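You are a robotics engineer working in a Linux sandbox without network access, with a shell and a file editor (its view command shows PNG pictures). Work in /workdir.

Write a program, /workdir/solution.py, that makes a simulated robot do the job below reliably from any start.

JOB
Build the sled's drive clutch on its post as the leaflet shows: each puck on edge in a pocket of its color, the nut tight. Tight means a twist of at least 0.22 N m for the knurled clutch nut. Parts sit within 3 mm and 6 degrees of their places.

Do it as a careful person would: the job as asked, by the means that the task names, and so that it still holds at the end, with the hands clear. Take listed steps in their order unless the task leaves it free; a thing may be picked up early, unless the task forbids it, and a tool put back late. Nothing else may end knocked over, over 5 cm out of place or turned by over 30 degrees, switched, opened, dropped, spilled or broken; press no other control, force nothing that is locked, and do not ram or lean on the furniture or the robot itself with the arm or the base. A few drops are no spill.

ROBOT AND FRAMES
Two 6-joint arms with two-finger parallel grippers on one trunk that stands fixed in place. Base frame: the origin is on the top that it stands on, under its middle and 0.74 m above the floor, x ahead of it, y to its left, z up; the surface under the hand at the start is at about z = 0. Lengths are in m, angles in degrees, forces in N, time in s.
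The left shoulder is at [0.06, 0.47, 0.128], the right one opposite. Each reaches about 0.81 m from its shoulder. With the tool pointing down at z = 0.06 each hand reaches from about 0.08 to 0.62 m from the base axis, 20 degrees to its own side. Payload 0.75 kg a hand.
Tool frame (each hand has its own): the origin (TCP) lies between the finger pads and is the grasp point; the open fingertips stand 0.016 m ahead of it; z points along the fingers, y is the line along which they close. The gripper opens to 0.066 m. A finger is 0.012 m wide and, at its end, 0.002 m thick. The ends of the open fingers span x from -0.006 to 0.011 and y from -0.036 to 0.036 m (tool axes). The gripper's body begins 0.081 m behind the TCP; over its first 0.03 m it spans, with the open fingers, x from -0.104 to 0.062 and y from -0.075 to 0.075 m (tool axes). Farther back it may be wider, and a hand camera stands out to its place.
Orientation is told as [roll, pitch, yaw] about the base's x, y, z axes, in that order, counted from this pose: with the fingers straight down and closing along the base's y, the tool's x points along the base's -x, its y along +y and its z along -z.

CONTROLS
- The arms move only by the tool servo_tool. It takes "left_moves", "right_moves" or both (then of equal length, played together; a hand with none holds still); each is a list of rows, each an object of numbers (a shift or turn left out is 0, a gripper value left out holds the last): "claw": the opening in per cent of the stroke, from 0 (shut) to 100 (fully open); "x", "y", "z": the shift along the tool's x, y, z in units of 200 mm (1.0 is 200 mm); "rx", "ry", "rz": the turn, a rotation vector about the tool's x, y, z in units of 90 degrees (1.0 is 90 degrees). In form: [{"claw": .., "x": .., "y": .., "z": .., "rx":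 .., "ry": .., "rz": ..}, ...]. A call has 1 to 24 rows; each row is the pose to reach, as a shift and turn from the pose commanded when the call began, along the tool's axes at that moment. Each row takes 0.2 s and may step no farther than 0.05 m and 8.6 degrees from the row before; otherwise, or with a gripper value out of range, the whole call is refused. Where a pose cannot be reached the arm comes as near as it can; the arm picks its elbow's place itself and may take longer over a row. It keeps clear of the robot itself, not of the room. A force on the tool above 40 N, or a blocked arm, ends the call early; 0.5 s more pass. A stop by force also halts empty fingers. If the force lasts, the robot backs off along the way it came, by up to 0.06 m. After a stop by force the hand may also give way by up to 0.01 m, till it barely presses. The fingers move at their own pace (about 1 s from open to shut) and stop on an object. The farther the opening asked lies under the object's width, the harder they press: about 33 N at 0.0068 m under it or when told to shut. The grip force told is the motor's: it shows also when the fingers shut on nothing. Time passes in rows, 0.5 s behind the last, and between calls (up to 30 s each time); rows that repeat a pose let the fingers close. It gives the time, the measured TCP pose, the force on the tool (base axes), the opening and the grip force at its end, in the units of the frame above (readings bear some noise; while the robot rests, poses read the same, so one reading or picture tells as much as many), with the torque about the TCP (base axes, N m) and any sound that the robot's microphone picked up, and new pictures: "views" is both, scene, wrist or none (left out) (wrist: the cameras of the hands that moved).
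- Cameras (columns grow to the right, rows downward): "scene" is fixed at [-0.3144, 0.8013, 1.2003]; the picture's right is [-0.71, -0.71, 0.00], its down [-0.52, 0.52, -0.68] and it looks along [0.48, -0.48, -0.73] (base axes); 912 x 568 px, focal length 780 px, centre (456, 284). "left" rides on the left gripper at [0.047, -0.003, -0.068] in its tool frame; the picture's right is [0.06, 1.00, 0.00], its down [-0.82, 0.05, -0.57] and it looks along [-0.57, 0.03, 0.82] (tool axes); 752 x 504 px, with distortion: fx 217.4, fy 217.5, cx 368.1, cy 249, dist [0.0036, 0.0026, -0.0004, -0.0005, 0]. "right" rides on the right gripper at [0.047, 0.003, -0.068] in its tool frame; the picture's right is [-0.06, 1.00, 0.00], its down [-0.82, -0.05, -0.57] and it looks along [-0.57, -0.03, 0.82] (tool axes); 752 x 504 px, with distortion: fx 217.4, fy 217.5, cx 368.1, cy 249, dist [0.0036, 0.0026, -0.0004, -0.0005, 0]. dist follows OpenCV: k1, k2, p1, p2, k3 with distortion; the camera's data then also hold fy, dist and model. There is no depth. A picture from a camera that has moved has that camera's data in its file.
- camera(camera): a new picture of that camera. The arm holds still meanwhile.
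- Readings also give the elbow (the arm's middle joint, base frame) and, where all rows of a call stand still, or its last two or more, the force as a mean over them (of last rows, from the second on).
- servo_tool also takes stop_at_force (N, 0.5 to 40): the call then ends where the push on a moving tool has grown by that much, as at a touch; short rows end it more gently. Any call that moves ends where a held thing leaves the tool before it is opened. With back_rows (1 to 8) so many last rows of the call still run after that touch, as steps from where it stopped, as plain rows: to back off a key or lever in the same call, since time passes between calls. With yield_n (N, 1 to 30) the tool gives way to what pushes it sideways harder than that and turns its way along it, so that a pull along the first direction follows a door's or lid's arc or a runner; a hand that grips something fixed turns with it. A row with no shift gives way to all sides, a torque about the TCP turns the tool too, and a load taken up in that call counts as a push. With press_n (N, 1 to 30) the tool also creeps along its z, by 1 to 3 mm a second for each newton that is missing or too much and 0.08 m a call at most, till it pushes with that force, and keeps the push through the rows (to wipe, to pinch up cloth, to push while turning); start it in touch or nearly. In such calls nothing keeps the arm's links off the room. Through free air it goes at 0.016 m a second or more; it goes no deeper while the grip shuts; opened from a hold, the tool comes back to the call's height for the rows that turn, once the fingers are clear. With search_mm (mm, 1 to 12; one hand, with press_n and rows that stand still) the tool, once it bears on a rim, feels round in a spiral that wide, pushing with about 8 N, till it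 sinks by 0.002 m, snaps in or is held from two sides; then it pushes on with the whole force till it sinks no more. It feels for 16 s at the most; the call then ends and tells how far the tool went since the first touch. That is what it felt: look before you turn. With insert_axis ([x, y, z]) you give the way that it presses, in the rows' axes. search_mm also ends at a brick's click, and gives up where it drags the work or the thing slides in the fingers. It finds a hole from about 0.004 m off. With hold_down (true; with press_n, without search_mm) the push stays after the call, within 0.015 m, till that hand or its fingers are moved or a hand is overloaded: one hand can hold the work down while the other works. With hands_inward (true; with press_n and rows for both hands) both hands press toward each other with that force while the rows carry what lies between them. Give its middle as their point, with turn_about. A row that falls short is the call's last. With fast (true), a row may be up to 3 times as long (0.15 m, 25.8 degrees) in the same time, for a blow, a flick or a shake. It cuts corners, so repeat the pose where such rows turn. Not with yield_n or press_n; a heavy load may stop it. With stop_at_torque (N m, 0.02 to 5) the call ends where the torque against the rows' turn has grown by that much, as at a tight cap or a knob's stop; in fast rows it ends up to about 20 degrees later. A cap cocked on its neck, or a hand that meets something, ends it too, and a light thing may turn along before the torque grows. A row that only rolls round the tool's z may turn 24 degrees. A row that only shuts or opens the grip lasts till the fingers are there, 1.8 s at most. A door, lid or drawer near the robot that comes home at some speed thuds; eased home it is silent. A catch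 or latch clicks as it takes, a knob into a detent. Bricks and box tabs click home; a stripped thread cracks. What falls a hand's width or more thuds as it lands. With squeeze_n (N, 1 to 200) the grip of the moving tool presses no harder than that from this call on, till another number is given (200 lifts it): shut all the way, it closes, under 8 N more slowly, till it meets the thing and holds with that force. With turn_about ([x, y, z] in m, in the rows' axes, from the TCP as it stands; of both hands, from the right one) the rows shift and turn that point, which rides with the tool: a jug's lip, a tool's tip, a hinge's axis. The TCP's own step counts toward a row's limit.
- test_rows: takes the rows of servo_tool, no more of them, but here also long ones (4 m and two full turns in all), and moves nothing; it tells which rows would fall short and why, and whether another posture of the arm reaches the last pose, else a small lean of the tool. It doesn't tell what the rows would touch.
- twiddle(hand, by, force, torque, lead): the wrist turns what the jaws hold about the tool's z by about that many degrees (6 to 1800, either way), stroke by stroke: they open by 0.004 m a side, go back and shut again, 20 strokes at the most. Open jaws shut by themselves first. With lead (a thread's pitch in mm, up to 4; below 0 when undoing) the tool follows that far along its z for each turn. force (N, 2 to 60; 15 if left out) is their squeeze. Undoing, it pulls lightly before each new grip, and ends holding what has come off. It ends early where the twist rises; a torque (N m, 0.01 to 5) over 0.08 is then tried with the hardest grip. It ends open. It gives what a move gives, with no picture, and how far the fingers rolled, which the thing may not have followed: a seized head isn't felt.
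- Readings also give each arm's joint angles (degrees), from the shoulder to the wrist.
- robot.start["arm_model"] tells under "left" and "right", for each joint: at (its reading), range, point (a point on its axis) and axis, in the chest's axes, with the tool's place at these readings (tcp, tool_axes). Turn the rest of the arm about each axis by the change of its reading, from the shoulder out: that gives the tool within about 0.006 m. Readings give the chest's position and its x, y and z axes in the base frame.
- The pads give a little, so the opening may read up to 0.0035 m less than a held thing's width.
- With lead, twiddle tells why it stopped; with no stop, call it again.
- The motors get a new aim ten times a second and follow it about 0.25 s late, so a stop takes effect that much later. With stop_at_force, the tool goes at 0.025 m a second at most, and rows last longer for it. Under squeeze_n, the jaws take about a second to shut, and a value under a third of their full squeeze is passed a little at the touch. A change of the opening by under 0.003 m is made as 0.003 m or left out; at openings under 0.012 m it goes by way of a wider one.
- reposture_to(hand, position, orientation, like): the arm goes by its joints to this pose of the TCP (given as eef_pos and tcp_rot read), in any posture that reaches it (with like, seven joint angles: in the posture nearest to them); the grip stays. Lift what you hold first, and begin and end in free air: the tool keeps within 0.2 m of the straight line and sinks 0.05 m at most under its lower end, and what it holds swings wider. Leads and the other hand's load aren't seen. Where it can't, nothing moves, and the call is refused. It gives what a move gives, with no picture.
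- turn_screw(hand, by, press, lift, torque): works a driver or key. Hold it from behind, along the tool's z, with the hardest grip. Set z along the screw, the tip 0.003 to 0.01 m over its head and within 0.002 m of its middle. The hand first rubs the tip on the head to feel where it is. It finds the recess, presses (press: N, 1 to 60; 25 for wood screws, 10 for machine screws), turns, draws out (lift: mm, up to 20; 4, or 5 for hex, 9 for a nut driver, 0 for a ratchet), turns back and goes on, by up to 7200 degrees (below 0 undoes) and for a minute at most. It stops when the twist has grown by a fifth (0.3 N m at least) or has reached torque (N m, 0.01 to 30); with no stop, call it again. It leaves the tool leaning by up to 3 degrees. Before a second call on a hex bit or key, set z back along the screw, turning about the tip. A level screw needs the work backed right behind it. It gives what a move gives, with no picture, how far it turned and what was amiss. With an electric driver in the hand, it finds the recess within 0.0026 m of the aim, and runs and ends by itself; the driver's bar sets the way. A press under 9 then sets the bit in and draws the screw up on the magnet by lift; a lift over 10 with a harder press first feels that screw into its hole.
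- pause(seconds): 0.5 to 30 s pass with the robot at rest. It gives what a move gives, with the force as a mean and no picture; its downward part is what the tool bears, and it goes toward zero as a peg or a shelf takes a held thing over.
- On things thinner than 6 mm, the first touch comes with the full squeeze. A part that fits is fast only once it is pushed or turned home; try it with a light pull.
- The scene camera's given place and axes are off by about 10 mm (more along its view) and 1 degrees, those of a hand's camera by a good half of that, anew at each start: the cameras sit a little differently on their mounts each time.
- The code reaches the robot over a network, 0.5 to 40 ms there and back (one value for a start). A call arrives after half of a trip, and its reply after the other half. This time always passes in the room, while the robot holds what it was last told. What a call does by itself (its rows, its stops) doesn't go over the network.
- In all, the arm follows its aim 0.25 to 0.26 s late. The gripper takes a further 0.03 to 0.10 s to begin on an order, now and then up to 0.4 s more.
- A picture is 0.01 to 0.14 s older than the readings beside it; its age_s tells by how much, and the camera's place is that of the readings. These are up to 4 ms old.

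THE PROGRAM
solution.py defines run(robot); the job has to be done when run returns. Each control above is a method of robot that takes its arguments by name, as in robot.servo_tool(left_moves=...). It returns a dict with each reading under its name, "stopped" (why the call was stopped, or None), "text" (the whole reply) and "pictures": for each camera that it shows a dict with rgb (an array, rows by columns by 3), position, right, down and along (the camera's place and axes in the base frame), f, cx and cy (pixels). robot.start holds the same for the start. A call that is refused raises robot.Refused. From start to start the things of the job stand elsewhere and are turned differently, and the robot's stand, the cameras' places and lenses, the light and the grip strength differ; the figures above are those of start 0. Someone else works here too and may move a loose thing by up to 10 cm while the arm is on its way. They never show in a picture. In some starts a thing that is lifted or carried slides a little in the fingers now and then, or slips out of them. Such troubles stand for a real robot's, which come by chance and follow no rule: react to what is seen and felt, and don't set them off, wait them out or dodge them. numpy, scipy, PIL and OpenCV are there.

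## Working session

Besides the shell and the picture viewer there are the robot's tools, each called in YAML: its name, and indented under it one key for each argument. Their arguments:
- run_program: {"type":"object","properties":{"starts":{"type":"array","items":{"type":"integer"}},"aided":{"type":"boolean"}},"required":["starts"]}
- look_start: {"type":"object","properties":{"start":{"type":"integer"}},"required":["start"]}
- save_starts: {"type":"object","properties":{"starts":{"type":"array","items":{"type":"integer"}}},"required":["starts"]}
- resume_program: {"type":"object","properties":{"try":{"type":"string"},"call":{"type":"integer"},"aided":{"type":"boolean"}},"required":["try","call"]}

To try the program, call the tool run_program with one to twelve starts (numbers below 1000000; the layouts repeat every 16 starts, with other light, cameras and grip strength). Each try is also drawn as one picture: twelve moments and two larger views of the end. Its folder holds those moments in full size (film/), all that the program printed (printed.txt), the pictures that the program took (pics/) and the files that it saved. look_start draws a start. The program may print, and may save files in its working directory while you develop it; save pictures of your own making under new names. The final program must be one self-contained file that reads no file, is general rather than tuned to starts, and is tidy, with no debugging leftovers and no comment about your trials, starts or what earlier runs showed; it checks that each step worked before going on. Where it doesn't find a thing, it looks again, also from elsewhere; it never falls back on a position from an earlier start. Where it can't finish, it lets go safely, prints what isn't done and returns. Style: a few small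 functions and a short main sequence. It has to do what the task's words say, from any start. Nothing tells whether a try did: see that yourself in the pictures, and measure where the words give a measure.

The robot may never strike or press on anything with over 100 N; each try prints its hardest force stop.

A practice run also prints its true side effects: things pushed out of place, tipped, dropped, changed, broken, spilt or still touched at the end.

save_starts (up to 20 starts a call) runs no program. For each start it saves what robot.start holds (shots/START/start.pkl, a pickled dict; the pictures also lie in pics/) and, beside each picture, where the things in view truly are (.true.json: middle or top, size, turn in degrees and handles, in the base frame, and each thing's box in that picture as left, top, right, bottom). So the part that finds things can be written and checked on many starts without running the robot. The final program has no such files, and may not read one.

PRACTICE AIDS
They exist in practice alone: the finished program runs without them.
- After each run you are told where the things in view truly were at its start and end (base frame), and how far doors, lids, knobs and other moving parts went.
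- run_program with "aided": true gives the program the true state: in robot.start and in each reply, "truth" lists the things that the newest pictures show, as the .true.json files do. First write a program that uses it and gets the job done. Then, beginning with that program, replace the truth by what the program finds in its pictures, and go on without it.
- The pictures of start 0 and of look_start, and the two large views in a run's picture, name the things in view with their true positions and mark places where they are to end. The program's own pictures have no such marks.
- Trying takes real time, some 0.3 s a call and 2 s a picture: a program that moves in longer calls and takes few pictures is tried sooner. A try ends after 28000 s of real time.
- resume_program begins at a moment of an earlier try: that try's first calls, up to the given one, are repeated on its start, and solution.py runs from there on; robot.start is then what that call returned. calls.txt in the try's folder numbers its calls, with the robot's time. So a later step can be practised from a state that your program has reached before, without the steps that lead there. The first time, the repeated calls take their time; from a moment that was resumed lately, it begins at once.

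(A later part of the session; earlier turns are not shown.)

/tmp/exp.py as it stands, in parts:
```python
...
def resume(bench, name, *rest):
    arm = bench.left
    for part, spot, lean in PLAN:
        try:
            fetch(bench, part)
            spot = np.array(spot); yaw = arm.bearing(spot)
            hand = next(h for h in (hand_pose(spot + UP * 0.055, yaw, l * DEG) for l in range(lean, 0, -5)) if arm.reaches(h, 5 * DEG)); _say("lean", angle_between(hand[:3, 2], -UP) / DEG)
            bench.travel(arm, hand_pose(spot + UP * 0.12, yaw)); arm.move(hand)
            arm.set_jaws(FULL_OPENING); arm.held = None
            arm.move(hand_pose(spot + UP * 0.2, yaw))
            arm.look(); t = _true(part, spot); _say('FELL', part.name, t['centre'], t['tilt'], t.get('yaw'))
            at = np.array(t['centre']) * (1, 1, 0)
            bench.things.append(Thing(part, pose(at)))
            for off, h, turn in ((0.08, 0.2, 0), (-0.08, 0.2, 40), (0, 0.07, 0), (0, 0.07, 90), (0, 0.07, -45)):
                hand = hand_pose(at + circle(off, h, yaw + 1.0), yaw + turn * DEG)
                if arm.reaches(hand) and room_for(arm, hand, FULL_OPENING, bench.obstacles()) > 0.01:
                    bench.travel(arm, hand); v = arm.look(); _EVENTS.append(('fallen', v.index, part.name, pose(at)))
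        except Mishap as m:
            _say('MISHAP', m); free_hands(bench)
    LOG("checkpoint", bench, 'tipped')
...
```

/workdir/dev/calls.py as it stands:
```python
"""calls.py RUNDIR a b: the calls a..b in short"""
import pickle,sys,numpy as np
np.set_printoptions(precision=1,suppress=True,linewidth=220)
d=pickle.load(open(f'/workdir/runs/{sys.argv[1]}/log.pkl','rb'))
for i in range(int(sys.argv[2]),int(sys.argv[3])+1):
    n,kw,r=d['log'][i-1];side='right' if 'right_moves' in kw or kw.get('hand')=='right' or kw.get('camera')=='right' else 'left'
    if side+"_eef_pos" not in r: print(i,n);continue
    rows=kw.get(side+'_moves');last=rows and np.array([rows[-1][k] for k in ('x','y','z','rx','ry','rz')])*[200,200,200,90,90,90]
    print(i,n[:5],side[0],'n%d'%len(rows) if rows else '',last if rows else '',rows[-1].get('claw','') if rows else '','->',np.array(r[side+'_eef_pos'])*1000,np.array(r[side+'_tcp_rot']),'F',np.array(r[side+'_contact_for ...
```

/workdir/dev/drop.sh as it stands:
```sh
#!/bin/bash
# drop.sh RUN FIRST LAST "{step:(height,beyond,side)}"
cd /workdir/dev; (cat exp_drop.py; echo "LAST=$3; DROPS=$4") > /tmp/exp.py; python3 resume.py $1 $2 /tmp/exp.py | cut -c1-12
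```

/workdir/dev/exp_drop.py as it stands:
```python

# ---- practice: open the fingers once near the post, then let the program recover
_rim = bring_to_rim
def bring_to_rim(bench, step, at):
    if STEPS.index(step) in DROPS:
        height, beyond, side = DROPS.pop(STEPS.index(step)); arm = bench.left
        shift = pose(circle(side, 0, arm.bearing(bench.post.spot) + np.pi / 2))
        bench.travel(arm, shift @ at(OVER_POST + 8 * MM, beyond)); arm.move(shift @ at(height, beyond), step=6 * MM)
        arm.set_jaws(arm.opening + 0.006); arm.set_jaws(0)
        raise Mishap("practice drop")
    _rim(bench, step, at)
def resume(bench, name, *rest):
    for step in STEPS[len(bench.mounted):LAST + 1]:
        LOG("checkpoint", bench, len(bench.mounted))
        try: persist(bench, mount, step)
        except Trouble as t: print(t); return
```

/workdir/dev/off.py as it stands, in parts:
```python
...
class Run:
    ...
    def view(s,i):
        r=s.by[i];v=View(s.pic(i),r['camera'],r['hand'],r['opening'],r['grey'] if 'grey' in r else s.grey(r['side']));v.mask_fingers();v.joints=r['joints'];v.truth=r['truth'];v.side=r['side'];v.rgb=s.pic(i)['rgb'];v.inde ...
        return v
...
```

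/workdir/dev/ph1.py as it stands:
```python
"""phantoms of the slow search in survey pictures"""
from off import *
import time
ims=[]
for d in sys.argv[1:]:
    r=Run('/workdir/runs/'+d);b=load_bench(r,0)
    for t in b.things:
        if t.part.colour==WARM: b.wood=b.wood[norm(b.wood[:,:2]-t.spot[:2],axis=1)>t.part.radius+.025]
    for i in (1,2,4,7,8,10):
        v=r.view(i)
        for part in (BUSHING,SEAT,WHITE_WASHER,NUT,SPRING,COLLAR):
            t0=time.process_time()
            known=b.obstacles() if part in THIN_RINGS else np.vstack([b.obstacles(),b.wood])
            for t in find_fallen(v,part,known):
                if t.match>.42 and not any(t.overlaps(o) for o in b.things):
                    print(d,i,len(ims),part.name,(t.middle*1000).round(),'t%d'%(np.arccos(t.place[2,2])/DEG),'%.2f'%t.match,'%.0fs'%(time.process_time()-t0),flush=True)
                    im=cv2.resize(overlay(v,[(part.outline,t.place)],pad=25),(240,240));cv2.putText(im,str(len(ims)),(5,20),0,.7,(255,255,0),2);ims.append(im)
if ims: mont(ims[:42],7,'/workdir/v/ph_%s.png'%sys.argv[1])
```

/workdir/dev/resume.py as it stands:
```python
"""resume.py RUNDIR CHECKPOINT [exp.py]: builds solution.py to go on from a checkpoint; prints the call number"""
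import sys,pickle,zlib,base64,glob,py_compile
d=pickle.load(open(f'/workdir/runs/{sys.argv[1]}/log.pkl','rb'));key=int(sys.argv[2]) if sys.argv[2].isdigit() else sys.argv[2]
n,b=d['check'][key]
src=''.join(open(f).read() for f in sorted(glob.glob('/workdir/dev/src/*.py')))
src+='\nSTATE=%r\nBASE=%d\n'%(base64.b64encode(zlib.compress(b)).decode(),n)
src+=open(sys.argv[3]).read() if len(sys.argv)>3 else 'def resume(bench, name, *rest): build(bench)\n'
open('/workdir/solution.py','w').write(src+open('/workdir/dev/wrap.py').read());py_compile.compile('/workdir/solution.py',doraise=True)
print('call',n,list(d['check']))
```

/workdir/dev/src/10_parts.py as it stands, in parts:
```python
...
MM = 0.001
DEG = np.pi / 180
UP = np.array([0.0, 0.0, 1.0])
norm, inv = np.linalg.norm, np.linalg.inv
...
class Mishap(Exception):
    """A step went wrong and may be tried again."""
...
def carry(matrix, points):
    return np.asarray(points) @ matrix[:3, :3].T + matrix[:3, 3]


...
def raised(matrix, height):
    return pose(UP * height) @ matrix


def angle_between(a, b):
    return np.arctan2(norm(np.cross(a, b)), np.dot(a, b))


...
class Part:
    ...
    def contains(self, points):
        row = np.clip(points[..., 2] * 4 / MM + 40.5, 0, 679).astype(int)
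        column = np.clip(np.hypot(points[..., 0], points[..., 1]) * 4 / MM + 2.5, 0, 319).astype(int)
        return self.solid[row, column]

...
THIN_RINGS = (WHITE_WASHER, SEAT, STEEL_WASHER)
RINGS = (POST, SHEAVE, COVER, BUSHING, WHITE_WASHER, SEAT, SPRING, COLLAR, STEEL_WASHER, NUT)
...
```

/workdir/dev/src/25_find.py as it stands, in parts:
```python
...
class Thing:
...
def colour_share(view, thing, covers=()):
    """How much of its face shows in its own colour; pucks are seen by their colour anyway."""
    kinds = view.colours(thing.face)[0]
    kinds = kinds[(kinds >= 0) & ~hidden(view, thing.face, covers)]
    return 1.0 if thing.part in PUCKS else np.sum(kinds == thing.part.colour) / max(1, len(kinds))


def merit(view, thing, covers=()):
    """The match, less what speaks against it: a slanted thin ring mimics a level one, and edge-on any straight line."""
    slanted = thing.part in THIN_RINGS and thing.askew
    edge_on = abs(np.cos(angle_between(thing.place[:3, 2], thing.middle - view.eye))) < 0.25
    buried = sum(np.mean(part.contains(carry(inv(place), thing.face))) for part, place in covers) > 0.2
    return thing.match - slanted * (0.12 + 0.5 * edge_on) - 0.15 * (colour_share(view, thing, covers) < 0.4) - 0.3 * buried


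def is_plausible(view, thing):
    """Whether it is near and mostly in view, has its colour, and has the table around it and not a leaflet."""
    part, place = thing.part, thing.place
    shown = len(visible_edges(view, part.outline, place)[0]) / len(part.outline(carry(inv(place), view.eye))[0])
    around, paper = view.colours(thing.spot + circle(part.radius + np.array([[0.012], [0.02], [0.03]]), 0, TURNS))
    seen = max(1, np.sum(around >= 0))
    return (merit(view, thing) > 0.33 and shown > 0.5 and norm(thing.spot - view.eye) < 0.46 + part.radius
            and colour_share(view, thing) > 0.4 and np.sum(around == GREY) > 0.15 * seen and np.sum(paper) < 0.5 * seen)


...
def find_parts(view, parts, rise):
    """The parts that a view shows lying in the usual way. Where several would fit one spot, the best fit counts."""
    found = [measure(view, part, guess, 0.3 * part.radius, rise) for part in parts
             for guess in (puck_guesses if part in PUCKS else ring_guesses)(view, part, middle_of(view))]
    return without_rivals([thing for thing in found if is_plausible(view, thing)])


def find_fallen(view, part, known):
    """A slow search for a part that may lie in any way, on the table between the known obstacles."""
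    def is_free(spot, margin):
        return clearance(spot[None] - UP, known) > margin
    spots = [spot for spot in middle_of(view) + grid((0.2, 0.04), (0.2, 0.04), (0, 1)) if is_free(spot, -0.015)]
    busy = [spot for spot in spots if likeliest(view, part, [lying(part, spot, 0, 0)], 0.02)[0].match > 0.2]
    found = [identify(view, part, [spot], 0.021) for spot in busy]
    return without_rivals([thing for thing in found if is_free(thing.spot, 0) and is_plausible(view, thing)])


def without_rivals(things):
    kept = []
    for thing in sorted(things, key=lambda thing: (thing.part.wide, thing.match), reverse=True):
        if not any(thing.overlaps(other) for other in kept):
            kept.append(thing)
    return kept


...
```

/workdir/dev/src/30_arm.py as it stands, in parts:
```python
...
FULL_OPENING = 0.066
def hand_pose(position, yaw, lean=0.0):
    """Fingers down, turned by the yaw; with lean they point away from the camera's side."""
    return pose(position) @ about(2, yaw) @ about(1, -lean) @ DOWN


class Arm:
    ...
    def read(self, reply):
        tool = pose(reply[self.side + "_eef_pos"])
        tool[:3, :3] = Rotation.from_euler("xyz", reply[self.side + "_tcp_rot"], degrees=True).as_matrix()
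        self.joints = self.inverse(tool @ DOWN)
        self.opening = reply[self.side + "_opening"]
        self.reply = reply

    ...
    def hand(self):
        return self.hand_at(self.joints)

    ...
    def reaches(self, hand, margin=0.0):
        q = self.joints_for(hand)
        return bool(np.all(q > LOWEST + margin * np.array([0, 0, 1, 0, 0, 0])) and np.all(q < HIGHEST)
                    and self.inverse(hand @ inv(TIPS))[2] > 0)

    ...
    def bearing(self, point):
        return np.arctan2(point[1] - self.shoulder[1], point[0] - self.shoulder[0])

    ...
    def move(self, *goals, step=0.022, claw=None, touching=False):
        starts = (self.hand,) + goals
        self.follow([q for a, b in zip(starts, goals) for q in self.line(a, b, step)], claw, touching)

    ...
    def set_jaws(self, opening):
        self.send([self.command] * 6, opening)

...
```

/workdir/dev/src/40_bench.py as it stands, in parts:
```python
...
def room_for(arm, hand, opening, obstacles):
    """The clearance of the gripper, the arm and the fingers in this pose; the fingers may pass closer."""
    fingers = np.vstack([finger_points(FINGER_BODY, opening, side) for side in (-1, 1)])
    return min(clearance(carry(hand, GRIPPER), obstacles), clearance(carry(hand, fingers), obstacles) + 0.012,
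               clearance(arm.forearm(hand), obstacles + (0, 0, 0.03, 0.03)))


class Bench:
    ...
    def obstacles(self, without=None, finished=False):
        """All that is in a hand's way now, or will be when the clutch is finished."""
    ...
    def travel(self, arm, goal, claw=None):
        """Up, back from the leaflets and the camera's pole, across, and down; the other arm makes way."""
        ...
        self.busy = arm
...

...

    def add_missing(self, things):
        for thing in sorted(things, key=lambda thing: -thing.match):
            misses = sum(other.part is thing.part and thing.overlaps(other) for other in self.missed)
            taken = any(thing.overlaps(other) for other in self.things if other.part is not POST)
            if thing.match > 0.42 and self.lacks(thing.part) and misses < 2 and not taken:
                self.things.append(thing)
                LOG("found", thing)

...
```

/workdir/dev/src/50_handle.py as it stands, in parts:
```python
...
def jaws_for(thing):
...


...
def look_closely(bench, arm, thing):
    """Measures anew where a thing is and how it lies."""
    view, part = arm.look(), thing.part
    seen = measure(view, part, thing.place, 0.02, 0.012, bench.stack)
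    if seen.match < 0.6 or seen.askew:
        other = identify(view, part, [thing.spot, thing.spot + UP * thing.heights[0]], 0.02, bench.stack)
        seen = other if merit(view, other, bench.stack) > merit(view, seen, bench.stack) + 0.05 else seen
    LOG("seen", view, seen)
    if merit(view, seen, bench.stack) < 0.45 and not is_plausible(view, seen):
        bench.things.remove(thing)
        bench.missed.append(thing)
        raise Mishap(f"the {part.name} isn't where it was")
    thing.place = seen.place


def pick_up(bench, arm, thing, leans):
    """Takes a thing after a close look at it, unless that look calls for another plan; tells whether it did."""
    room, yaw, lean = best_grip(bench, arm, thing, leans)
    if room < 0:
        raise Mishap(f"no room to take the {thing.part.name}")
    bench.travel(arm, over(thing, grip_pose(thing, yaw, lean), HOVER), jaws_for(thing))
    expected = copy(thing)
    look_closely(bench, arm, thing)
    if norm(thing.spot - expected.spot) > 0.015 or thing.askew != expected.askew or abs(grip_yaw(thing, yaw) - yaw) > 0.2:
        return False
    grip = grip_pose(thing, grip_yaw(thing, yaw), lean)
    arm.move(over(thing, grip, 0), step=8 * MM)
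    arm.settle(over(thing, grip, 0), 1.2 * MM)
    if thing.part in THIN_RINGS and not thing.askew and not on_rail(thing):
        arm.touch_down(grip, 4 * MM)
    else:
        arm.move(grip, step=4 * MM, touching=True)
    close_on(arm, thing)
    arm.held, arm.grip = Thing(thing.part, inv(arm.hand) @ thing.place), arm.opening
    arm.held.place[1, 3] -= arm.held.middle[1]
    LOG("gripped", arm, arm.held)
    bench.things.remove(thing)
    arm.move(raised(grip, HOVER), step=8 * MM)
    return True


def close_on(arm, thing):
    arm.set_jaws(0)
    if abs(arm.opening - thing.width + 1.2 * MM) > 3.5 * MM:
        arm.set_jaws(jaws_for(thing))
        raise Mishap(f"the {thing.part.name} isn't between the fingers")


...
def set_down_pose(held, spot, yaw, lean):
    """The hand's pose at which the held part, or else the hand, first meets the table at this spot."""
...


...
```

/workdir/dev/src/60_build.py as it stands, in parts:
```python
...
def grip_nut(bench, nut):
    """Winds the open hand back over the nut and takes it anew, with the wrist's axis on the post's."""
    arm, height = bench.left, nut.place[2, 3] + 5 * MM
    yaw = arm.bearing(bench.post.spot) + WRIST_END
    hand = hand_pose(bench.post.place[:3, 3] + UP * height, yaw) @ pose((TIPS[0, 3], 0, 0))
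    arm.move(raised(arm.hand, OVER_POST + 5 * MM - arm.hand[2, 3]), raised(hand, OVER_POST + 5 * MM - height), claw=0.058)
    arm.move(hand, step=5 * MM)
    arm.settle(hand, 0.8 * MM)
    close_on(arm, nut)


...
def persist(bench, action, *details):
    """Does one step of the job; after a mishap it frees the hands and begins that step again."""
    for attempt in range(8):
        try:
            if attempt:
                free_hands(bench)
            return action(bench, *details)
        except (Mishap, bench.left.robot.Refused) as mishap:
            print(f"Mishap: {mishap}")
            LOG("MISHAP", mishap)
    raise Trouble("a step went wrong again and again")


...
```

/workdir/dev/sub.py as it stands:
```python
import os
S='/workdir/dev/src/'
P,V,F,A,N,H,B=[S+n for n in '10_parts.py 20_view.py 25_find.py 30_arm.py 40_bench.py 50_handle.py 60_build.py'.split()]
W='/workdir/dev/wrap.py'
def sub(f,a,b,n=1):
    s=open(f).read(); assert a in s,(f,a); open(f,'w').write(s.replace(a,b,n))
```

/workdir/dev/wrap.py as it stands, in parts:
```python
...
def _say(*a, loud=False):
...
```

resume_program:
  try: "022_start8"
  call: 39
  aided: true

```text
start 8: the program ran to its end; ended at 335 s after 95 calls; force stops 0; side effects: none; picture: runs/028_start8/film.png
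truly, at the start (base frame, m): bronze bushing middle [0.201, 0.129, 0.011], turned 5.0 degrees; white thrust washer middle [0.514, 0.055, 0.016], turned -86.0 degrees; sliding sheave middle [0.356, 0.458, 0.026], turned 4.0 degrees; black spring seat middle [0.515, -0.03, 0.016], turned -90.0 degrees; black spring seat middle [0.515, -0.105, 0.016], turned -90.0 degrees; yellow clutch spring middle [0.24, 0.247, 0.012], turned -73.0 degrees; red clutch puck middle [0.305, 0.045, 0.019], turned -180.0 degrees; blue clutch puck middle [0.305, -0.051, 0.019], turned -180.0 degrees; red clutch puck middle [0.305, -0.003, 0.019], turned -180.0 degrees; blue clutch puck middle [0.305, -0.147, 0.019], turned -180.0 degrees; red clutch puck middle [0.305, -0.099, 0.019], turned -180.0 degrees; blue clutch puck middle [0.305, -0.195, 0.019], turned -180.0 degrees; stepped steel collar middle [0.42, 0.037, 0.009], turned -2.0 degrees; clutch cover middle [0.536, 0.567, 0.008], turned 97.0 degrees; steel clutch washer middle [0.515, -0.175, 0.016], turned -90.0 degrees; knurled clutch nut middle [0.137, 0.07, 0.008], turned -105.0 degrees
truly, at the end (base frame, m): bronze bushing middle [0.129, -0.077, 0.011], turned 13.0 degrees; white thrust washer middle [0.514, 0.055, 0.016], turned -86.0 degrees; sliding sheave middle [0.356, 0.458, 0.026], turned 4.0 degrees; black spring seat middle [0.515, -0.03, 0.016], turned -90.0 degrees; black spring seat middle [0.515, -0.105, 0.016], turned -90.0 degrees; yellow clutch spring middle [0.204, -0.015, 0.012], turned -78.0 degrees; red clutch puck middle [0.305, 0.045, 0.019], turned -180.0 degrees; blue clutch puck middle [0.305, -0.051, 0.019], turned -180.0 degrees; red clutch puck middle [0.305, -0.003, 0.019], turned -180.0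 degrees; blue clutch puck middle [0.305, -0.147, 0.019], turned -180.0 degrees; red clutch puck middle [0.305, -0.099, 0.019], turned -180.0 degrees; blue clutch puck middle [0.305, -0.195, 0.019], turned -180.0 degrees; stepped steel collar middle [0.488, 0.274, 0.009], turned 42.0 degrees; clutch cover middle [0.536, 0.567, 0.008], turned 97.0 degrees; steel clutch washer middle [0.515, -0.175, 0.016], turned -90.0 degrees; knurled clutch nut middle [0.513, 0.37, 0.008], turned -35.0 degrees
cpu 5 calls 134 time 335 checkpoint ['tipped']
```

```bash
cd /workdir/dev; cut -c1-160 ../runs/028_start8/dev.txt
```

```text
  seen #1 clutch nut [138.4  66.5   1.7] tilt 2 m0.58 TRUE [137  70] z0 tilt0
  gripped left [ 1.1 -0.   6.8] open 37.1 tipz 8.5 lean 0 F32
lean 25.000000000000004
FELL clutch nut [0.513, 0.37, 0.008] 0 -35.0
  seen #8 bronze bushing [203.1 123.2  -1.3] tilt 0 m0.73 TRUE [201 129] z0 tilt0
  gripped left [-0.4 -0.1 12.9] open 34.8 tipz 11.6 lean 0 F33
lean 29.99999999999999
FELL bronze bushing [0.129, -0.077, 0.011] 0 13.0
  seen #13 stepped collar [422.3  30.6   0.5] tilt 0 m0.70 TRUE [420  37] z0 tilt0
  gripped left [2.8 0.2 8.8] open 33.2 tipz 9.7 lean 10 F33
lean 29.999999999999996
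FELL stepped collar [0.488, 0.274, 0.009] 0 42.0
  seen #20 clutch spring [244.1 241.1  -0.3] tilt 0 m0.74 TRUE [240 247] z0 tilt0
  gripped left [ 0.3  0.  12.4] open 49.5 tipz 12.1 lean 0 F32
lean 29.999999999999996
FELL clutch spring [0.204, -0.015, 0.012] 0 -78.0
  checkpoint ===== tipped call 134 t 335
```

```bash
cd /workdir/dev; python3 - <<'E'
s=open('exp_side.py').read()
a=s.index("            hand = next("); b=s.index("            arm.set_jaws(FULL")
s=s[:a]+'''            yaw, hand = next((y, h) for l in range(lean, 0, -5) for y in yaw + np.array([60, -60, 90, -90]) * DEG for h in [raised(set_down_pose(arm.held, spot, y, l * DEG), 0.004)] if arm.reaches(h, 5 * DEG) and arm.reaches(raised(h, .1)) and room_for(arm, h, FULL_OPENING, bench.obstacles()) > 0.015)
            _say("lean", angle_between(hand[:3, 2], -UP) / DEG, hand[:3, 3] * 1000)
            bench.travel(arm, raised(hand, 0.03)); arm.move(hand)
'''+s[b:]
s=s.replace("            arm.move(hand_pose(spot + UP * 0.2, yaw))\n","            arm.move(raised(hand, 0.1)); yaw = arm.bearing(spot); bench.travel(arm, hand_pose(spot + UP * 0.2, yaw))\n")
open('exp_side.py','w').write(s)
E
(cat exp_side.py; echo "PLAN=[(NUT,(.47,.33,0),85),(BUSHING,(.15,-.02,0),85),(COLLAR,(.25,.35,0),85),(SPRING,(.2,0.1,0),85)]") > /tmp/exp.py; python3 resume.py 022_start8 0 /tmp/exp.py | cut -c1-10
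```

```text
call 39 [0
```

resume_program:
  try: "022_start8"
  call: 39
  aided: true

```text
start 8: the program ran to its end; ended at 353 s after 96 calls; force stops 0; side effects: none; picture: runs/029_start8/film.png
truly, at the start (base frame, m): bronze bushing middle [0.201, 0.129, 0.011], turned 5.0 degrees; white thrust washer middle [0.514, 0.055, 0.016], turned -86.0 degrees; sliding sheave middle [0.356, 0.458, 0.026], turned 4.0 degrees; black spring seat middle [0.515, -0.03, 0.016], turned -90.0 degrees; black spring seat middle [0.515, -0.105, 0.016], turned -90.0 degrees; yellow clutch spring middle [0.24, 0.247, 0.012], turned -73.0 degrees; red clutch puck middle [0.305, 0.045, 0.019], turned -180.0 degrees; blue clutch puck middle [0.305, -0.051, 0.019], turned -180.0 degrees; red clutch puck middle [0.305, -0.003, 0.019], turned -180.0 degrees; blue clutch puck middle [0.305, -0.147, 0.019], turned -180.0 degrees; red clutch puck middle [0.305, -0.099, 0.019], turned -180.0 degrees; blue clutch puck middle [0.305, -0.195, 0.019], turned -180.0 degrees; stepped steel collar middle [0.42, 0.037, 0.009], turned -2.0 degrees; clutch cover middle [0.536, 0.567, 0.008], turned 97.0 degrees; steel clutch washer middle [0.515, -0.175, 0.016], turned -90.0 degrees; knurled clutch nut middle [0.137, 0.07, 0.008], turned -105.0 degrees
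truly, at the end (base frame, m): bronze bushing middle [0.192, 0.028, 0.011], turned -35.0 degrees; white thrust washer middle [0.514, 0.055, 0.016], turned -86.0 degrees; sliding sheave middle [0.356, 0.458, 0.026], turned 4.0 degrees; black spring seat middle [0.515, -0.03, 0.016], turned -90.0 degrees; black spring seat middle [0.515, -0.105, 0.016], turned -90.0 degrees; yellow clutch spring middle [0.122, 0.123, 0.012], turned 172.0 degrees; red clutch puck middle [0.305, 0.045, 0.019], turned -180.0 degrees; blue clutch puck middle [0.305, -0.051, 0.019], turned -180.0 degrees; red clutch puck middle [0.305, -0.003, 0.019], turned -180.0 degrees; blue clutch puck middle [0.305, -0.147, 0.019], turned -180.0 degrees; red clutch puck middle [0.305, -0.099, 0.019], turned -180.0 degrees; blue clutch puck middle [0.305, -0.195, 0.019], turned -180.0 degrees; stepped steel collar middle [0.27, 0.368, 0.009], turned 95.0 degrees; clutch cover middle [0.536, 0.567, 0.008], turned 97.0 degrees; steel clutch washer middle [0.515, -0.175, 0.016], turned -90.0 degrees; knurled clutch nut middle [0.464, 0.323, 0.008], turned -127.0 degrees
cpu 5 calls 135 time 353 checkpoint ['tipped']
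```

```bash
cd /workdir/dev; cut -c1-160 ../runs/029_start8/dev.txt
```

```text
  seen #1 clutch nut [137.9  66.7   1.9] tilt 2 m0.59 TRUE [137  70] z0 tilt0
  gripped left [ 1.5 -0.1  6.6] open 37.1 tipz 8.5 lean 0 F32
lean 45.0 [470.  330.   19.1]
FELL clutch nut [0.464, 0.323, 0.008] 0 -127.0
  seen #8 bronze bushing [203.2 123.6  -1. ] tilt 0 m0.72 TRUE [201 129] z0 tilt0
  gripped left [ 0.  -0.  12.6] open 34.8 tipz 11.5 lean 0 F32
lean 85.0 [150.  -20.   64.5]
FELL bronze bushing [0.192, 0.028, 0.011] 180 -35.0
  seen #15 stepped collar [422.1  30.6   0.6] tilt 0 m0.70 TRUE [420  37] z0 tilt0
  gripped left [1.4 0.1 7.4] open 33.2 tipz 8.1 lean 10 F33
lean 85.0 [250.  350.   64.5]
FELL stepped collar [0.27, 0.368, 0.009] 0 95.0
  seen #22 clutch spring [244.1 241.4  -0.5] tilt 0 m0.73 TRUE [240 247] z0 tilt0
  gripped left [ 0.5  0.  11.6] open 49.5 tipz 11.1 lean 0 F32
lean 85.0 [200.  100.   64.5]
   !! 131 servo_tool stopped in row 12 (left hand): the held thing left the tool; the commanded pose is now the measured one ['heard: thud']
MISHAP the left arm was stopped in row 12 (left hand): the held thing left the tool
  checkpoint ===== tipped call 135 t 353
```

```bash
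cd /workdir/dev; python3 - <<'E'
from sub import *
s=open(F).read()
a=s.index('def merit('); b=s.index('def is_plausible')
s=s[:a]+'''def is_side_on(view, thing):
    """Whether a ring is seen from its side, so that any straight edge would pass for its rims."""
    return thing.part in RINGS and abs(np.cos(angle_between(thing.place[:3, 2], thing.middle - view.eye))) < 0.35


def merit(view, thing, covers=()):
    """The match, less what speaks against it. A slanted thin ring looks much like a level one."""
    side_on = thing.askew and is_side_on(view, thing)
    slanted = thing.askew and thing.part in THIN_RINGS
    buried = sum(np.mean(part.contains(carry(inv(place), thing.face))) for part, place in covers) > 0.2
    discoloured = colour_share(view, thing, covers) < 0.4
    return thing.match - 0.25 * side_on * (1 + slanted) - 0.12 * slanted - 0.3 * buried - 0.15 * discoloured


'''+s[b:]
s=s.replace("if is_free(thing.spot, 0) and is_plausible(view, thing)])","\n                           if is_free(thing.spot, 0) and is_plausible(view, thing) and not is_side_on(view, thing)])").replace("found \n","found\n")
open(F,'w').write(s)
E
sed -i 's/(BUSHING,SEAT,WHITE_WASHER,NUT,SPRING,COLLAR)/(BUSHING,NUT,SPRING,COLLAR)/' ph1.py
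(time python3 ph1.py 022_start9 > /tmp/p1.txt 2>&1 &  python3 ph1.py 022_start12 > /tmp/p2.txt 2>&1; wait); cat /tmp/p1.txt /tmp/p2.txt
```

```text
022_start12 8 0 clutch nut [386.  -5.  13.] t66 0.44 9s
real	3m12.510s
user	3m11.518s
sys	0m0.092s
```

```bash
cd /workdir/dev; python3 - <<'E'
from sub import *
sub(F,'''    return without_rivals([thing for thing in found
                           if is_free(thing.spot, 0) and is_plausible(view, thing) and not is_side_on(view, thing)])''',
'''    return [thing for thing in found
            if thing.match > 0.47 and is_free(thing.spot, 0) and is_plausible(view, thing) and not is_side_on(view, thing)]''')
sub(N,"misses < 2 and","misses < 3 and")
sub(N,'''    def add_missing(self, things):''','''    def miss(self, thing, how):
        self.things.remove(thing)
        self.missed.append(thing)
        raise Mishap(f"the {thing.part.name} {how}")

    def add_missing(self, things):''')
sub(H,'''        bench.things.remove(thing)
        bench.missed.append(thing)
        raise Mishap(f"the {part.name} isn't where it was")
''','''        bench.miss(thing, "isn't where it was")
''')
sub(H,'''    close_on(arm, thing)
    arm.held''','''    if not closes_on(arm, thing):
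        bench.miss(thing, "isn't between the fingers")
    arm.held''')
sub(H,'''def close_on(arm, thing):
    arm.set_jaws(0)
    if abs(arm.opening - thing.width + 1.2 * MM) > 3.5 * MM:
        arm.set_jaws(jaws_for(thing))
        raise Mishap(f"the {thing.part.name} isn't between the fingers")
''','''def closes_on(arm, thing):
    arm.set_jaws(0)
    return abs(arm.opening - thing.width + 1.2 * MM) < 3.5 * MM
''')
sub(B,"    close_on(arm, nut)\n","""    if not closes_on(arm, nut):
        raise Mishap("the nut isn't between the fingers")
""")
sub(B,"for attempt in range(8):","for attempt in range(12):")
E
./drop.sh 022_start9 0 5 "{0:(.172,.03,0),1:(.138,.003,0),3:(.172,.03,0),4:(.172,.03,0.01),5:(.14,.004,0)}"
```

```text
call 39 [0, 
```

resume_program:
  try: "022_start9"
  call: 39
  aided: true

```text
start 9: the program ran to its end; ended at 1228 s after 465 calls; force stops 0; side effects: none; picture: runs/030_start9/film.png
truly, at the start (base frame, m): bronze bushing middle [0.151, 0.024, 0.011], turned 161.0 degrees; white thrust washer middle [0.415, -0.055, 0.016], turned -90.0 degrees; sliding sheave middle [0.096, 0.246, 0.026], turned -4.0 degrees; black spring seat middle [0.416, -0.123, 0.016], turned -89.0 degrees; black spring seat middle [0.415, -0.205, 0.016], turned -90.0 degrees; yellow clutch spring middle [0.143, 0.113, 0.012], turned 101.0 degrees; red clutch puck middle [0.205, -0.055, 0.019], turned -180.0 degrees; blue clutch puck middle [0.205, -0.151, 0.019], turned -180.0 degrees; red clutch puck middle [0.205, -0.103, 0.019], turned -180.0 degrees; blue clutch puck middle [0.205, -0.247, 0.019], turned -180.0 degrees; red clutch puck middle [0.205, -0.199, 0.019], turned -180.0 degrees; blue clutch puck middle [0.205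, -0.295, 0.019], turned -180.0 degrees; stepped steel collar middle [0.505, -0.194, 0.009], turned -74.0 degrees; clutch cover middle [0.346, 0.467, 0.008], turned 169.0 degrees; steel clutch washer middle [0.415, -0.275, 0.016], turned -90.0 degrees; knurled clutch nut middle [0.276, -0.361, 0.008], turned 104.0 degrees
truly, at the end (base frame, m): sliding sheave middle [0.25, 0.081, 0.088], turned 12.0 degrees; black spring seat middle [0.25, 0.081, 0.082], turned 116.0 degrees; black spring seat middle [0.25, 0.08, 0.11], turned -133.0 degrees; yellow clutch spring middle [0.25, 0.081, 0.096], turned -28.0 degrees; red clutch puck middle [0.205, -0.055, 0.019], turned -180.0 degrees; blue clutch puck middle [0.205, -0.151, 0.019], turned -180.0 degrees; red clutch puck middle [0.205, -0.103, 0.019], turned -180.0 degrees; blue clutch puck middle [0.205, -0.247, 0.019], turned -180.0 degrees; red clutch puck middle [0.205, -0.199, 0.019], turned -180.0 degrees; blue clutch puck middle [0.205, -0.295, 0.019], turned -180.0 degrees; stepped steel collar middle [0.505, -0.194, 0.009], turned -74.0 degrees; clutch cover middle [0.346, 0.467, 0.008], turned 169.0 degrees; steel clutch washer middle [0.415, -0.275, 0.016], turned -90.0 degrees; knurled clutch nut middle [0.276, -0.361, 0.008], turned 104.0 degrees; cracked wheel middle [0.35, -0.52, 0.022], turned -90.0 degrees; clutch leaflet middle [0.562, 0.182, 0.133], turned -91.0 degrees
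Mishap: practice drop
Mishap: practice drop
Mishap: the black spring seat isn't where it was
Mishap: practice drop
Mishap: practice drop
Mishap: practice drop
Mishap: the black spring seat isn't between the fingers
Mishap: the black spring seat isn't between the fingers
cpu 208 calls 504 time 1228 checkpoint [5]
```

```bash
cd /workdir/dev; grep -v '  stack\|sighted\|settled\|  low' ../runs/030_start9/dev.txt | cut -c1-160
```

```text
  checkpoint ===== 0 call 39 t 0
  seen #1 bronze bushing [157.3  23.7  -0.6] tilt 0 m0.75 TRUE [151  24] z0 tilt0
  gripped left [ 1.  -0.1 12.9] open 34.8 tipz 12.3 lean 0 F30
   !! 48 servo_tool None ['heard: thud']
  MISHAP 49 practice drop
  seated #2 bronze bushing [-0.4 -0.1 -1. ] a4 m0.18 TRUE [345 -60] z0 tilt0
  seated #3 bronze bushing [ 2.7 -0.5 -0.5] a2 m0.29 TRUE [345 -60] z0 tilt0
  seated #4 bronze bushing [-0.1  0.7 -0.6] a2 m0.16 TRUE [345 -60] z0 tilt0
  found #5 bronze bushing [349.1 -52.6  15.5] tilt 31 m0.52 TRUE [345 -60] z0 tilt0
  seen #6 bronze bushing [353.7 -56.3  -1.1] tilt 0 m0.75 TRUE [345 -60] z0 tilt0
  seen #7 bronze bushing [353.1 -56.2  -1.1] tilt 0 m0.64 TRUE [345 -60] z0 tilt0
  gripped left [ 3.1 -0.1 12.6] open 34.5 tipz 11.8 lean 10 F31
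  held #8 shift [-0.6  0.  -2.1] turn [ 0.1 -0.2 -0. ] m0.68 open 34.5
  held #9 shift [0.  0.1 0.2] turn [-0.9  0.   0.1] m0.67 open 34.5
  through [ 0.3 -0.2] z121.3 tilt [ 0.  -3.1] TRUE [0. 0.] z119 tilt4
  held #10 shift [0.1 0.  0.2] turn [ 0.7  0.8 -0.1] m0.65 open 34.5
  seated #11 bronze bushing [-0.4  0.5  2.1] a1 m0.82 TRUE [250  80] z36 tilt0
  checkpoint ===== 1 call 91 t 223
  seen #12 white thrust washer [419.8 -55.   13.4] tilt 1 m0.84 TRUE [415 -55] z14 tilt0
  gripped right [-0.6 -0.  -0.5] open 42.9 tipz 13.0 lean 0 F31
  aside right [105.  -40.    0.1] got [105.7 -38.1  -1.3] [1.  4.1 0.5]
  seen #13 white thrust washer [109.6 -39.6   1. ] tilt 0 m0.71 TRUE [102 -39] z0 tilt0
  gripped left [ 0.9  0.  -0.5] open 42.0 tipz 0.4 lean 1 F30
  MISHAP 130 practice drop
  seated #14 white thrust washer [-0.1  0.2 -0.3] a2 m0.43 TRUE [250  80] z58 tilt0
  checkpoint ===== 2 call 136 t 322
  seen #15 sliding sheave [100.2 244.5   2.1] tilt 0 m0.76 TRUE [ 96 246] z0 tilt0
  gripped left [ 0.6 -0.  34.4] open 37.4 tipz 36.5 lean 0 F31
  held #16 shift [-0.2  0.1 -0.1] turn [-0.1  0.1 -0. ] m0.69 open 37.4
  held #17 shift [0. 0. 0.] turn [-0.  0. -0.] m0.70 open 37.4
  through [ 0.4 -0.7] z125.3 tilt [ 0.6 -1.5] TRUE [ 0. -1.] z121 tilt2
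  held #18 shift [ 0. -0. -0.] turn [0. 0. 0.] m0.69 open 37.4
  seated #19 sliding sheave [ 0.2 -0.2 -0. ] a0 m0.76 TRUE [251  80] z62 tilt0
  checkpoint ===== 3 call 161 t 369
  seen #20 black spring seat [ 424.2 -117.5   13.1] tilt 0 m0.58 TRUE [ 416 -123] z14 tilt0
  gripped left [-3.9  0.  -6.8] open 52.2 tipz 5.3 lean 30 F30
  aside left [345.  230.    2.5] got [346.7 228.8   3.1] [ 0.7  0.6 -1.8]
  seen #21 black spring seat [367.7 227.6   2.2] tilt 1 m0.08 TRUE [357 132] z0 tilt0
  MISHAP 189 the black spring seat isn't where it was
  found #22 black spring seat [361.2 137.9   9.8] tilt 0 m0.63 TRUE [357 132] z0 tilt0
  seen #23 black spring seat [363.3 135.5   0.3] tilt 1 m0.60 TRUE [357 132] z0 tilt0
  gripped left [-0.6 -0.   1.4] open 51.9 tipz 1.4 lean 20 F31
  aside left [345.  230.    1.6] got [347.7 227.1   3.5] [0.7 0.4 0.6]
  seen #24 black spring seat [349.4 224.4   1.8] tilt 0 m0.61 TRUE [344 220] z0 tilt0
  gripped left [ 0.7 -0.  -1.8] open 52.8 tipz 0.0 lean 0 F31
  MISHAP 237 practice drop
  seated #25 black spring seat [0.4 0.1 1.3] a2 m0.23 TRUE [258  44] z85 tilt29
  seated #26 black spring seat [ 0.7  1.6 -1.3] a3 m0.38 TRUE [258  44] z85 tilt29
  seated #27 black spring seat [0.2 0.6 0.8] a1 m0.22 TRUE [258  44] z85 tilt29
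  caught #29 [255.8  86.2  95.2] tilt 0 m0.36 merit 0.36
  caught #29 [267.1  43.5 105.7] tilt 0 m0.36 merit 0.36
  caught #30 [257.6  78.5 115.8] tilt 0 m0.39 merit 0.39
  caught #30 [264.5  49.6 106.5] tilt 39 m0.57 merit 0.45
  found #30 black spring seat [264.5  49.6 106.5] tilt 39 m0.57 TRUE [258  44] z85 tilt29
  seen #31 black spring seat [267.1  46.1 103.1] tilt 22 m0.45 TRUE [258  44] z85 tilt29
  seen #32 black spring seat [265.3  47.5 102.4] tilt 29 m0.63 TRUE [258  44] z85 tilt29
  gripped left [ 2.3 -0.  -2.6] open 52.2 tipz 99.8 lean 0 F31
  aside left [330.  215.    2.4] got [333.3 214.9   3.6] [-2.4  0.8 -0.4]
  seen #33 black spring seat [335.  218.6   1.7] tilt 0 m0.64 TRUE [330 215] z0 tilt0
  gripped left [ 0.9  0.  -1.8] open 52.5 tipz -0.1 lean 0 F31
  held #34 shift [-0.7 -0.1  1.3] turn [-0.3  1.3  0. ] m0.59 open 52.5
  held #35 shift [-0.2  0.2  1.3] turn [ 0.1 -3.3  0. ] m0.47 open 52.5
  through [-0.9  0.7] z103.3 tilt [-0.9  1.3] TRUE [0. 1.] z103 tilt2
  held #36 shift [ 0.2 -0.  -1.5] turn [-0.4  4.1 -0. ] m0.37 open 52.5
  seated #37 black spring seat [-0.5  0.1  0.5] a3 m0.62 TRUE [250  81] z80 tilt0
  checkpoint ===== 4 call 309 t 714
  seen #38 clutch spring [149.7 112.    1.1] tilt 0 m0.73 TRUE [143 113] z0 tilt0
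  gripped left [ 5.   0.  12.3] open 49.0 tipz 14.3 lean 20 F31
  MISHAP 320 practice drop
  seated #39 clutch spring [-1.4  2.4 -0.4] a5 m0.38 TRUE [284  43] z82 tilt139
  seated #40 clutch spring [ 0.2  0.4 -2. ] a1 m0.20 TRUE [284  43] z82 tilt139
  seated #41 clutch spring [0.2 3.5 1.9] a3 m0.47 TRUE [284  43] z82 tilt139
  caught #43 [256.4  84.4  99.2] tilt 21 m0.47 merit 0.32
  caught #43 [292.7  44.3 113.4] tilt 39 m0.79 merit 0.79
  found #43 clutch spring [292.7  44.3 113.4] tilt 39 m0.79 TRUE [284  43] z82 tilt139
  seen #44 clutch spring [293.4  39.4  97. ] tilt 22 m0.35 TRUE [284  43] z82 tilt139
  gripped right [10.4  0.1  4.5] open 49.9 tipz 104.8 lean 20 F31
  aside right [105. -40.   9.] got [105.8 -35.8   8.7] [-0.9 -1.9  0.2]
  seen #45 clutch spring [111.6 -41.   -0.9] tilt 0 m0.74 TRUE [104 -41] z0 tilt180
  gripped left [ 0.1 -0.1 14.3] open 49.0 tipz 13.5 lean 0 F31
  held #46 shift [-0.5  0.  -1.1] turn [ 0.4 -0.2 -0. ] m0.64 open 49.0
  held #47 shift [-0.1  0.   0.1] turn [-0.  -0.3  0. ] m0.62 open 49.0
  through [-0.6  0.7] z103.1 tilt [ 1.4 -1.3] TRUE [-1.  1.] z102 tilt178
  held #48 shift [ 0. -0. -0.] turn [-0.1 -0.1  0. ] m0.56 open 49.0
  seated #49 clutch spring [ 0.1 -1.  -1.7] a1 m0.70 TRUE [250  80] z84 tilt180
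  checkpoint ===== 5 call 383 t 906
  seen #50 black spring seat [ 420.  -205.8   13.4] tilt 0 m0.57 TRUE [ 415 -205] z14 tilt0
  gripped right [ 0.8  0.  -3.6] open 52.5 tipz 9.7 lean 0 F30
  aside right [105.  -40.    0.1] got [105.6 -39.2  -1.5] [0.4 3.6 4.3]
  seen #51 black spring seat [107.8 -39.7   2.4] tilt 0 m0.61 TRUE [101 -40] z0 tilt0
  gripped left [ 3.1 -0.  -1.3] open 51.9 tipz 1.2 lean 1 F30
  MISHAP 424 practice drop
  seated #52 black spring seat [-0.5  0.4  0.2] a1 m0.36 TRUE [250  73] z102 tilt13
  seated #53 black spring seat [-0.1  1.8 -0. ] a1 m0.41 TRUE [250  73] z102 tilt13
  seated #54 black spring seat [ 0.1  0.4 -2.8] a3 m0.33 TRUE [250  73] z102 tilt13
  caught #56 [253.7  87.5 134. ] tilt 0 m0.46 merit 0.46
  caught #56 [298.7 104.1  93.9] tilt 0 m0.35 merit 0.20
  found #56 black spring seat [253.7  87.5 134. ] tilt 0 m0.46 TRUE [250  81] z80 tilt0
  seen #57 black spring seat [254.5  85.1 122.5] tilt 0 m0.37 TRUE [250  81] z80 tilt0
  MISHAP 444 the black spring seat isn't between the fingers
  seated #58 black spring seat [1.  1.1 1.1] a2 m0.29 TRUE [249  73] z102 tilt12
  seated #59 black spring seat [-1.1 -0.7 -0.5] a1 m0.38 TRUE [249  73] z102 tilt12
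  seated #60 black spring seat [ 0.8 -0.1 -2.2] a2 m0.36 TRUE [249  73] z102 tilt12
  caught #62 [253.6  87.3 134.5] tilt 0 m0.52 merit 0.52
  caught #62 [299.5 103.9  93.2] tilt 0 m0.33 merit 0.18
  found #62 black spring seat [253.6  87.3 134.5] tilt 0 m0.52 TRUE [250  81] z80 tilt0
  seen #63 black spring seat [254.2  84.8 121.9] tilt 0 m0.40 TRUE [250  81] z80 tilt0
  MISHAP 465 the black spring seat isn't between the fingers
  seated #64 black spring seat [ 0.7  0.6 -2.3] a2 m0.27 TRUE [249  73] z103 tilt10
  seated #65 black spring seat [-1.3 -0.6  0.1] a1 m0.41 TRUE [249  73] z103 tilt10
  seated #66 black spring seat [ 0.6  0.3 -2.5] a3 m0.35 TRUE [249  73] z103 tilt10
  caught #68 [256.5  75.  112.1] tilt 0 m0.58 merit 0.58
  caught #68 [299.3 104.   93. ] tilt 0 m0.32 merit 0.17
  found #68 black spring seat [256.5  75.  112.1] tilt 0 m0.58 TRUE [250  81] z80 tilt0
  seen #69 black spring seat [256.5  85.9 120.8] tilt 18 m0.50 TRUE [250  81] z80 tilt0
  seen #70 black spring seat [256.7  74.5 109.8] tilt 0 m0.51 TRUE [250  81] z80 tilt0
  seen #71 black spring seat [256.6  74.7 109.4] tilt 1 m0.51 TRUE [250  81] z80 tilt0
  gripped left [-0.4 -0.  -1.8] open 52.8 tipz 107.6 lean 0 F31
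  held #72 shift [ 1.3 -0.3 -3.4] turn [-1.3  8.7  0.1] m0.54 open 52.8
  held #73 shift [-0.2  0.6  0.4] turn [-1.3  0.6  0.2] m0.44 open 52.8
  through [-0.2 -0.1] z110.2 tilt [-0.  -2.1] TRUE [0. 0.] z107 tilt2
  held #74 shift [ 0.5  0.3 -0.5] turn [-0.5  0.9  0.1] m0.40 open 52.8
  seated #75 black spring seat [-0.9 -0.8  0.8] a2 m0.58 TRUE [250  80] z108 tilt0
```

```bash
cd /workdir/dev; python3 calls.py 030_start9 128 146 | cut -c1-200; sed -n '1,3p;166,184p' ../runs/030_start9/calls.txt
```

```text
128 servo l n4 [-0.2 -0.1 -1.5 -0.   0.4  0. ]  -> [ 415.2 -116.1   40. ] [ -3.4 -29.8 -55.2] F [-3.8  4.7 -1.6] o66.1  
129 servo l n4 [ 0.9  0.1  1.  -0.1  0.2 -0. ]  -> [ 415.6 -117.2   41.5] [ -3.4 -30.  -55.2] F [ 4.  -5.3  1.3] o66.1  
130 servo l n4 [-1.2 -0.3 -0.1 -0.  -0.1  0. ]  -> [ 415.2 -116.2   34.1] [ -3.4 -29.5 -55.2] F [ 4.8 -8.   0. ] o66.1  
131 servo l n4 [-0.2  0.2 -0.4  0.  -0.2 -0. ]  -> [ 415.8 -117.2   44.8] [ -3.4 -30.3 -55.2] F [ 1.1 -2.6  1.5] o66.1  
132 servo l n4 [ 2.1  0.2  2.3 -0.1  0.3  0. ]  -> [ 415.1 -115.8   37.5] [ -3.2 -29.6 -55.3] F [-1.2  2.2  0.7] o66.1  
133 servo l n5 [ 4.3  0.5  6.3 -0.  -0.4  0.1]  -> [ 414.1 -115.4   24.7] [ -3.3 -29.7 -55.5] F [-3.   4.4 -1.8] o66.1  
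134 servo l n6 [ 0.  0.  0. -0.  0. -0.] 0.0 -> [ 415.2 -116.1   25.3] [ -3.2 -30.2 -55.5] F [ 5.  -9.2  0.6] o52.2  
135 servo l n8 [-15.1  -1.9 -25.9   0.1   0.    0.2]  -> [ 414.  -114.5   49.2] [ -3.3 -29.4 -55.5] F [  6.8 -10.1  -0.3] o52.2  
136 servo l n24 [ 182.3  108.6 -305.4   18.    -0.1   34.9]  -> [347.8 208.6 225.7] [ -0.7 -32.1 -96. ] F [ 4.7 -3.1  0.8] o52.2  
137 servo l n13 [110.9   3.7 138.8   0.6   0.7   1.4]  -> [349.5 229.9  54.1] [  0.1 -32.1 -97.9] F [-0.2  0.1 -0.3] o52.2  
138 servo l n9 [12.9 -2.9 18.1  0.3  0.4 -0.5]  -> [346.6 229.7  32.3] [ -0.3 -31.7 -97.5] F [-0.4 -0.2 -1.4] o52.2  
139 servo l n5 [ 2.5 -1.1  2.9  0.1  0.1 -0.1]  -> [346.1 231.   28.3] [ -0.4 -31.6 -97.3] F [-0.3  0.4 -0.8] o52.2  
140 servo l n4 [ 1.4  0.1  2.1 -0.   0.  -0. ]  -> [345.8 230.7  26.4] [ -0.4 -31.7 -97.7] F [-2.  -0.1 -1.2] o52.2  
141 servo l n5 [ 1.4  0.1  2.1 -0.   0.  -0. ]  -> [345.5 231.1  22.8] [ -0.5 -31.6 -97.6] F [-2.3 -1.  -1.3] o52.2  
142 servo l n4 [ 1.4  0.1  2.1 -0.   0.  -0. ]  -> [346.  230.8  22.6] [ -0.3 -31.8 -97.4] F [-2.3  1.9  3.5] o52.2  
143 servo l n5 [ 1.4  0.1  2.1 -0.   0.  -0. ]  -> [346.2 230.6  22.5] [ -0.3 -32.  -97.3] F [-2.7  1.4  6.5] o52.2  
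144 servo l n4 [-4.   1.5 -4.7 -0.4 -0.5  0.3]  -> [346.3 230.6  22.5] [ -0.3 -31.9 -97.2] F [ 0.7  0.6 -1.8] o52.2  
145 servo l n4 [ 0.   0.1 -0.  -0.1  0.1 -0.1]  -> [346.4 230.5  22.6] [ -0.3 -31.9 -97.3] F [-0.8  0.5  0.1] o52.2  
146 servo l n6 [ 0.  0.  0.  0.  0. -0.] 100.0 -> [347.2 230.6  22.7] [ -0.1 -31.9 -97.2] F [ 1.4 -0.4 -0.7] o66.1  
1 0.8 s reposture_to
2 1.5 s reposture_to
3 4.2 s servo_tool
166 380.4 s servo_tool
167 381.8 s servo_tool
168 383.1 s servo_tool
169 384.7 s servo_tool
170 386.3 s servo_tool
171 387.6 s servo_tool
172 389.1 s servo_tool
173 391.1 s servo_tool
174 393.2 s servo_tool
175 399.0 s servo_tool
176 402.1 s servo_tool
177 404.4 s servo_tool
178 406.0 s servo_tool
179 407.3 s servo_tool
180 408.8 s servo_tool
181 410.2 s servo_tool
182 411.7 s servo_tool
183 413.1 s servo_tool
184 414.4 s servo_tool
```

```bash
cd /workdir; cat > solution.py <<'E'
def run(robot):
    def show(r): print([(t['centre'], t['tilt']) for t in r['truth'] if 'seat' in t['name']], r['left_opening'])
    show(robot.camera(camera="left"))
    show(robot.servo_tool(left_moves=[{"claw": 100}] * 6, views="wrist"))
    robot.pause(seconds=2)
    show(robot.camera(camera="left"))
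E
```

```text
(no output)
```

resume_program:
  try: "030_start9"
  call: 184
  aided: true

```text
start 9: the program crashed; ended at 414 s after 1 calls; force stops 0; side effects: clutch seat0 is still touched; picture: runs/031_start9/film.png
truly, at the start (base frame, m): bronze bushing middle [0.151, 0.024, 0.011], turned 161.0 degrees; white thrust washer middle [0.415, -0.055, 0.016], turned -90.0 degrees; sliding sheave middle [0.096, 0.246, 0.026], turned -4.0 degrees; black spring seat middle [0.416, -0.123, 0.016], turned -89.0 degrees; black spring seat middle [0.415, -0.205, 0.016], turned -90.0 degrees; yellow clutch spring middle [0.143, 0.113, 0.012], turned 101.0 degrees; red clutch puck middle [0.205, -0.055, 0.019], turned -180.0 degrees; blue clutch puck middle [0.205, -0.151, 0.019], turned -180.0 degrees; red clutch puck middle [0.205, -0.103, 0.019], turned -180.0 degrees; blue clutch puck middle [0.205, -0.247, 0.019], turned -180.0 degrees; red clutch puck middle [0.205, -0.199, 0.019], turned -180.0 degrees; blue clutch puck middle [0.205, -0.295, 0.019], turned -180.0 degrees; stepped steel collar middle [0.505, -0.194, 0.009], turned -74.0 degrees; clutch cover middle [0.346, 0.467, 0.008], turned 169.0 degrees; steel clutch washer middle [0.415, -0.275, 0.016], turned -90.0 degrees; knurled clutch nut middle [0.276, -0.361, 0.008], turned 104.0 degrees
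truly, at the end (base frame, m): bronze bushing middle [0.25, 0.08, 0.047], turned 173.0 degrees; white thrust washer middle [0.25, 0.08, 0.06], turned -165.0 degrees; sliding sheave middle [0.251, 0.08, 0.088], turned 12.0 degrees; black spring seat middle [0.342, 0.224, 0.013], turned -130.0 degrees; black spring seat middle [0.415, -0.205, 0.016], turned -90.0 degrees; yellow clutch spring middle [0.143, 0.113, 0.012], turned 101.0 degrees; red clutch puck middle [0.205, -0.055, 0.019], turned -180.0 degrees; blue clutch puck middle [0.205, -0.151, 0.019], turned -180.0 degrees; red clutch puck middle [0.205, -0.103, 0.019], turned -180.0 degrees; blue clutch puck middle [0.205, -0.247, 0.019], turned -180.0 degrees; red clutch puck middle [0.205, -0.199, 0.019], turned -180.0 degrees; blue clutch puck middle [0.205, -0.295, 0.019], turned -180.0 degrees; stepped steel collar middle [0.505, -0.194, 0.009], turned -74.0 degrees; clutch cover middle [0.346, 0.467, 0.008], turned 169.0 degrees; steel clutch washer middle [0.415, -0.275, 0.016], turned -90.0 degrees; knurled clutch nut middle [0.276, -0.361, 0.008], turned 104.0 degrees
Traceback (most recent call last):
  File "solution.py", line 3, in run
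    show(robot.camera(camera="left"))
    ~~~~^^^^^^^^^^^^^^^^^^^^^^^^^^^^^
  File "solution.py", line 2, in show
    def show(r): print([(t['centre'], t['tilt']) for t in r['truth'] if 'seat' in t['name']], r['left_opening'])
                                                                                              ~^^^^^^^^^^^^^^^^
KeyError: 'left_opening'
```

```bash
cd /workdir; ls runs/031_start9/pics; python3 - <<'E'
import cv2,glob,numpy as np,json
f=sorted(glob.glob('runs/031_start9/pics/*left.png'),key=lambda f:int(f.split('/')[-1].split('_')[0]))[-1]
im=cv2.imread(f)[150:380,240:500]; cv2.imwrite('v/a.png',cv2.resize((255*(im/255)**.6).astype(np.uint8),None,fx=3,fy=3,interpolation=cv2.INTER_CUBIC))
E
grep -o '"[a-z ]*seat"[^}]*' runs/031_start9/pics/*true.json 2>/dev/null | tail -2 | cut -c1-300
```

```text
220_left.json
220_left.png
```

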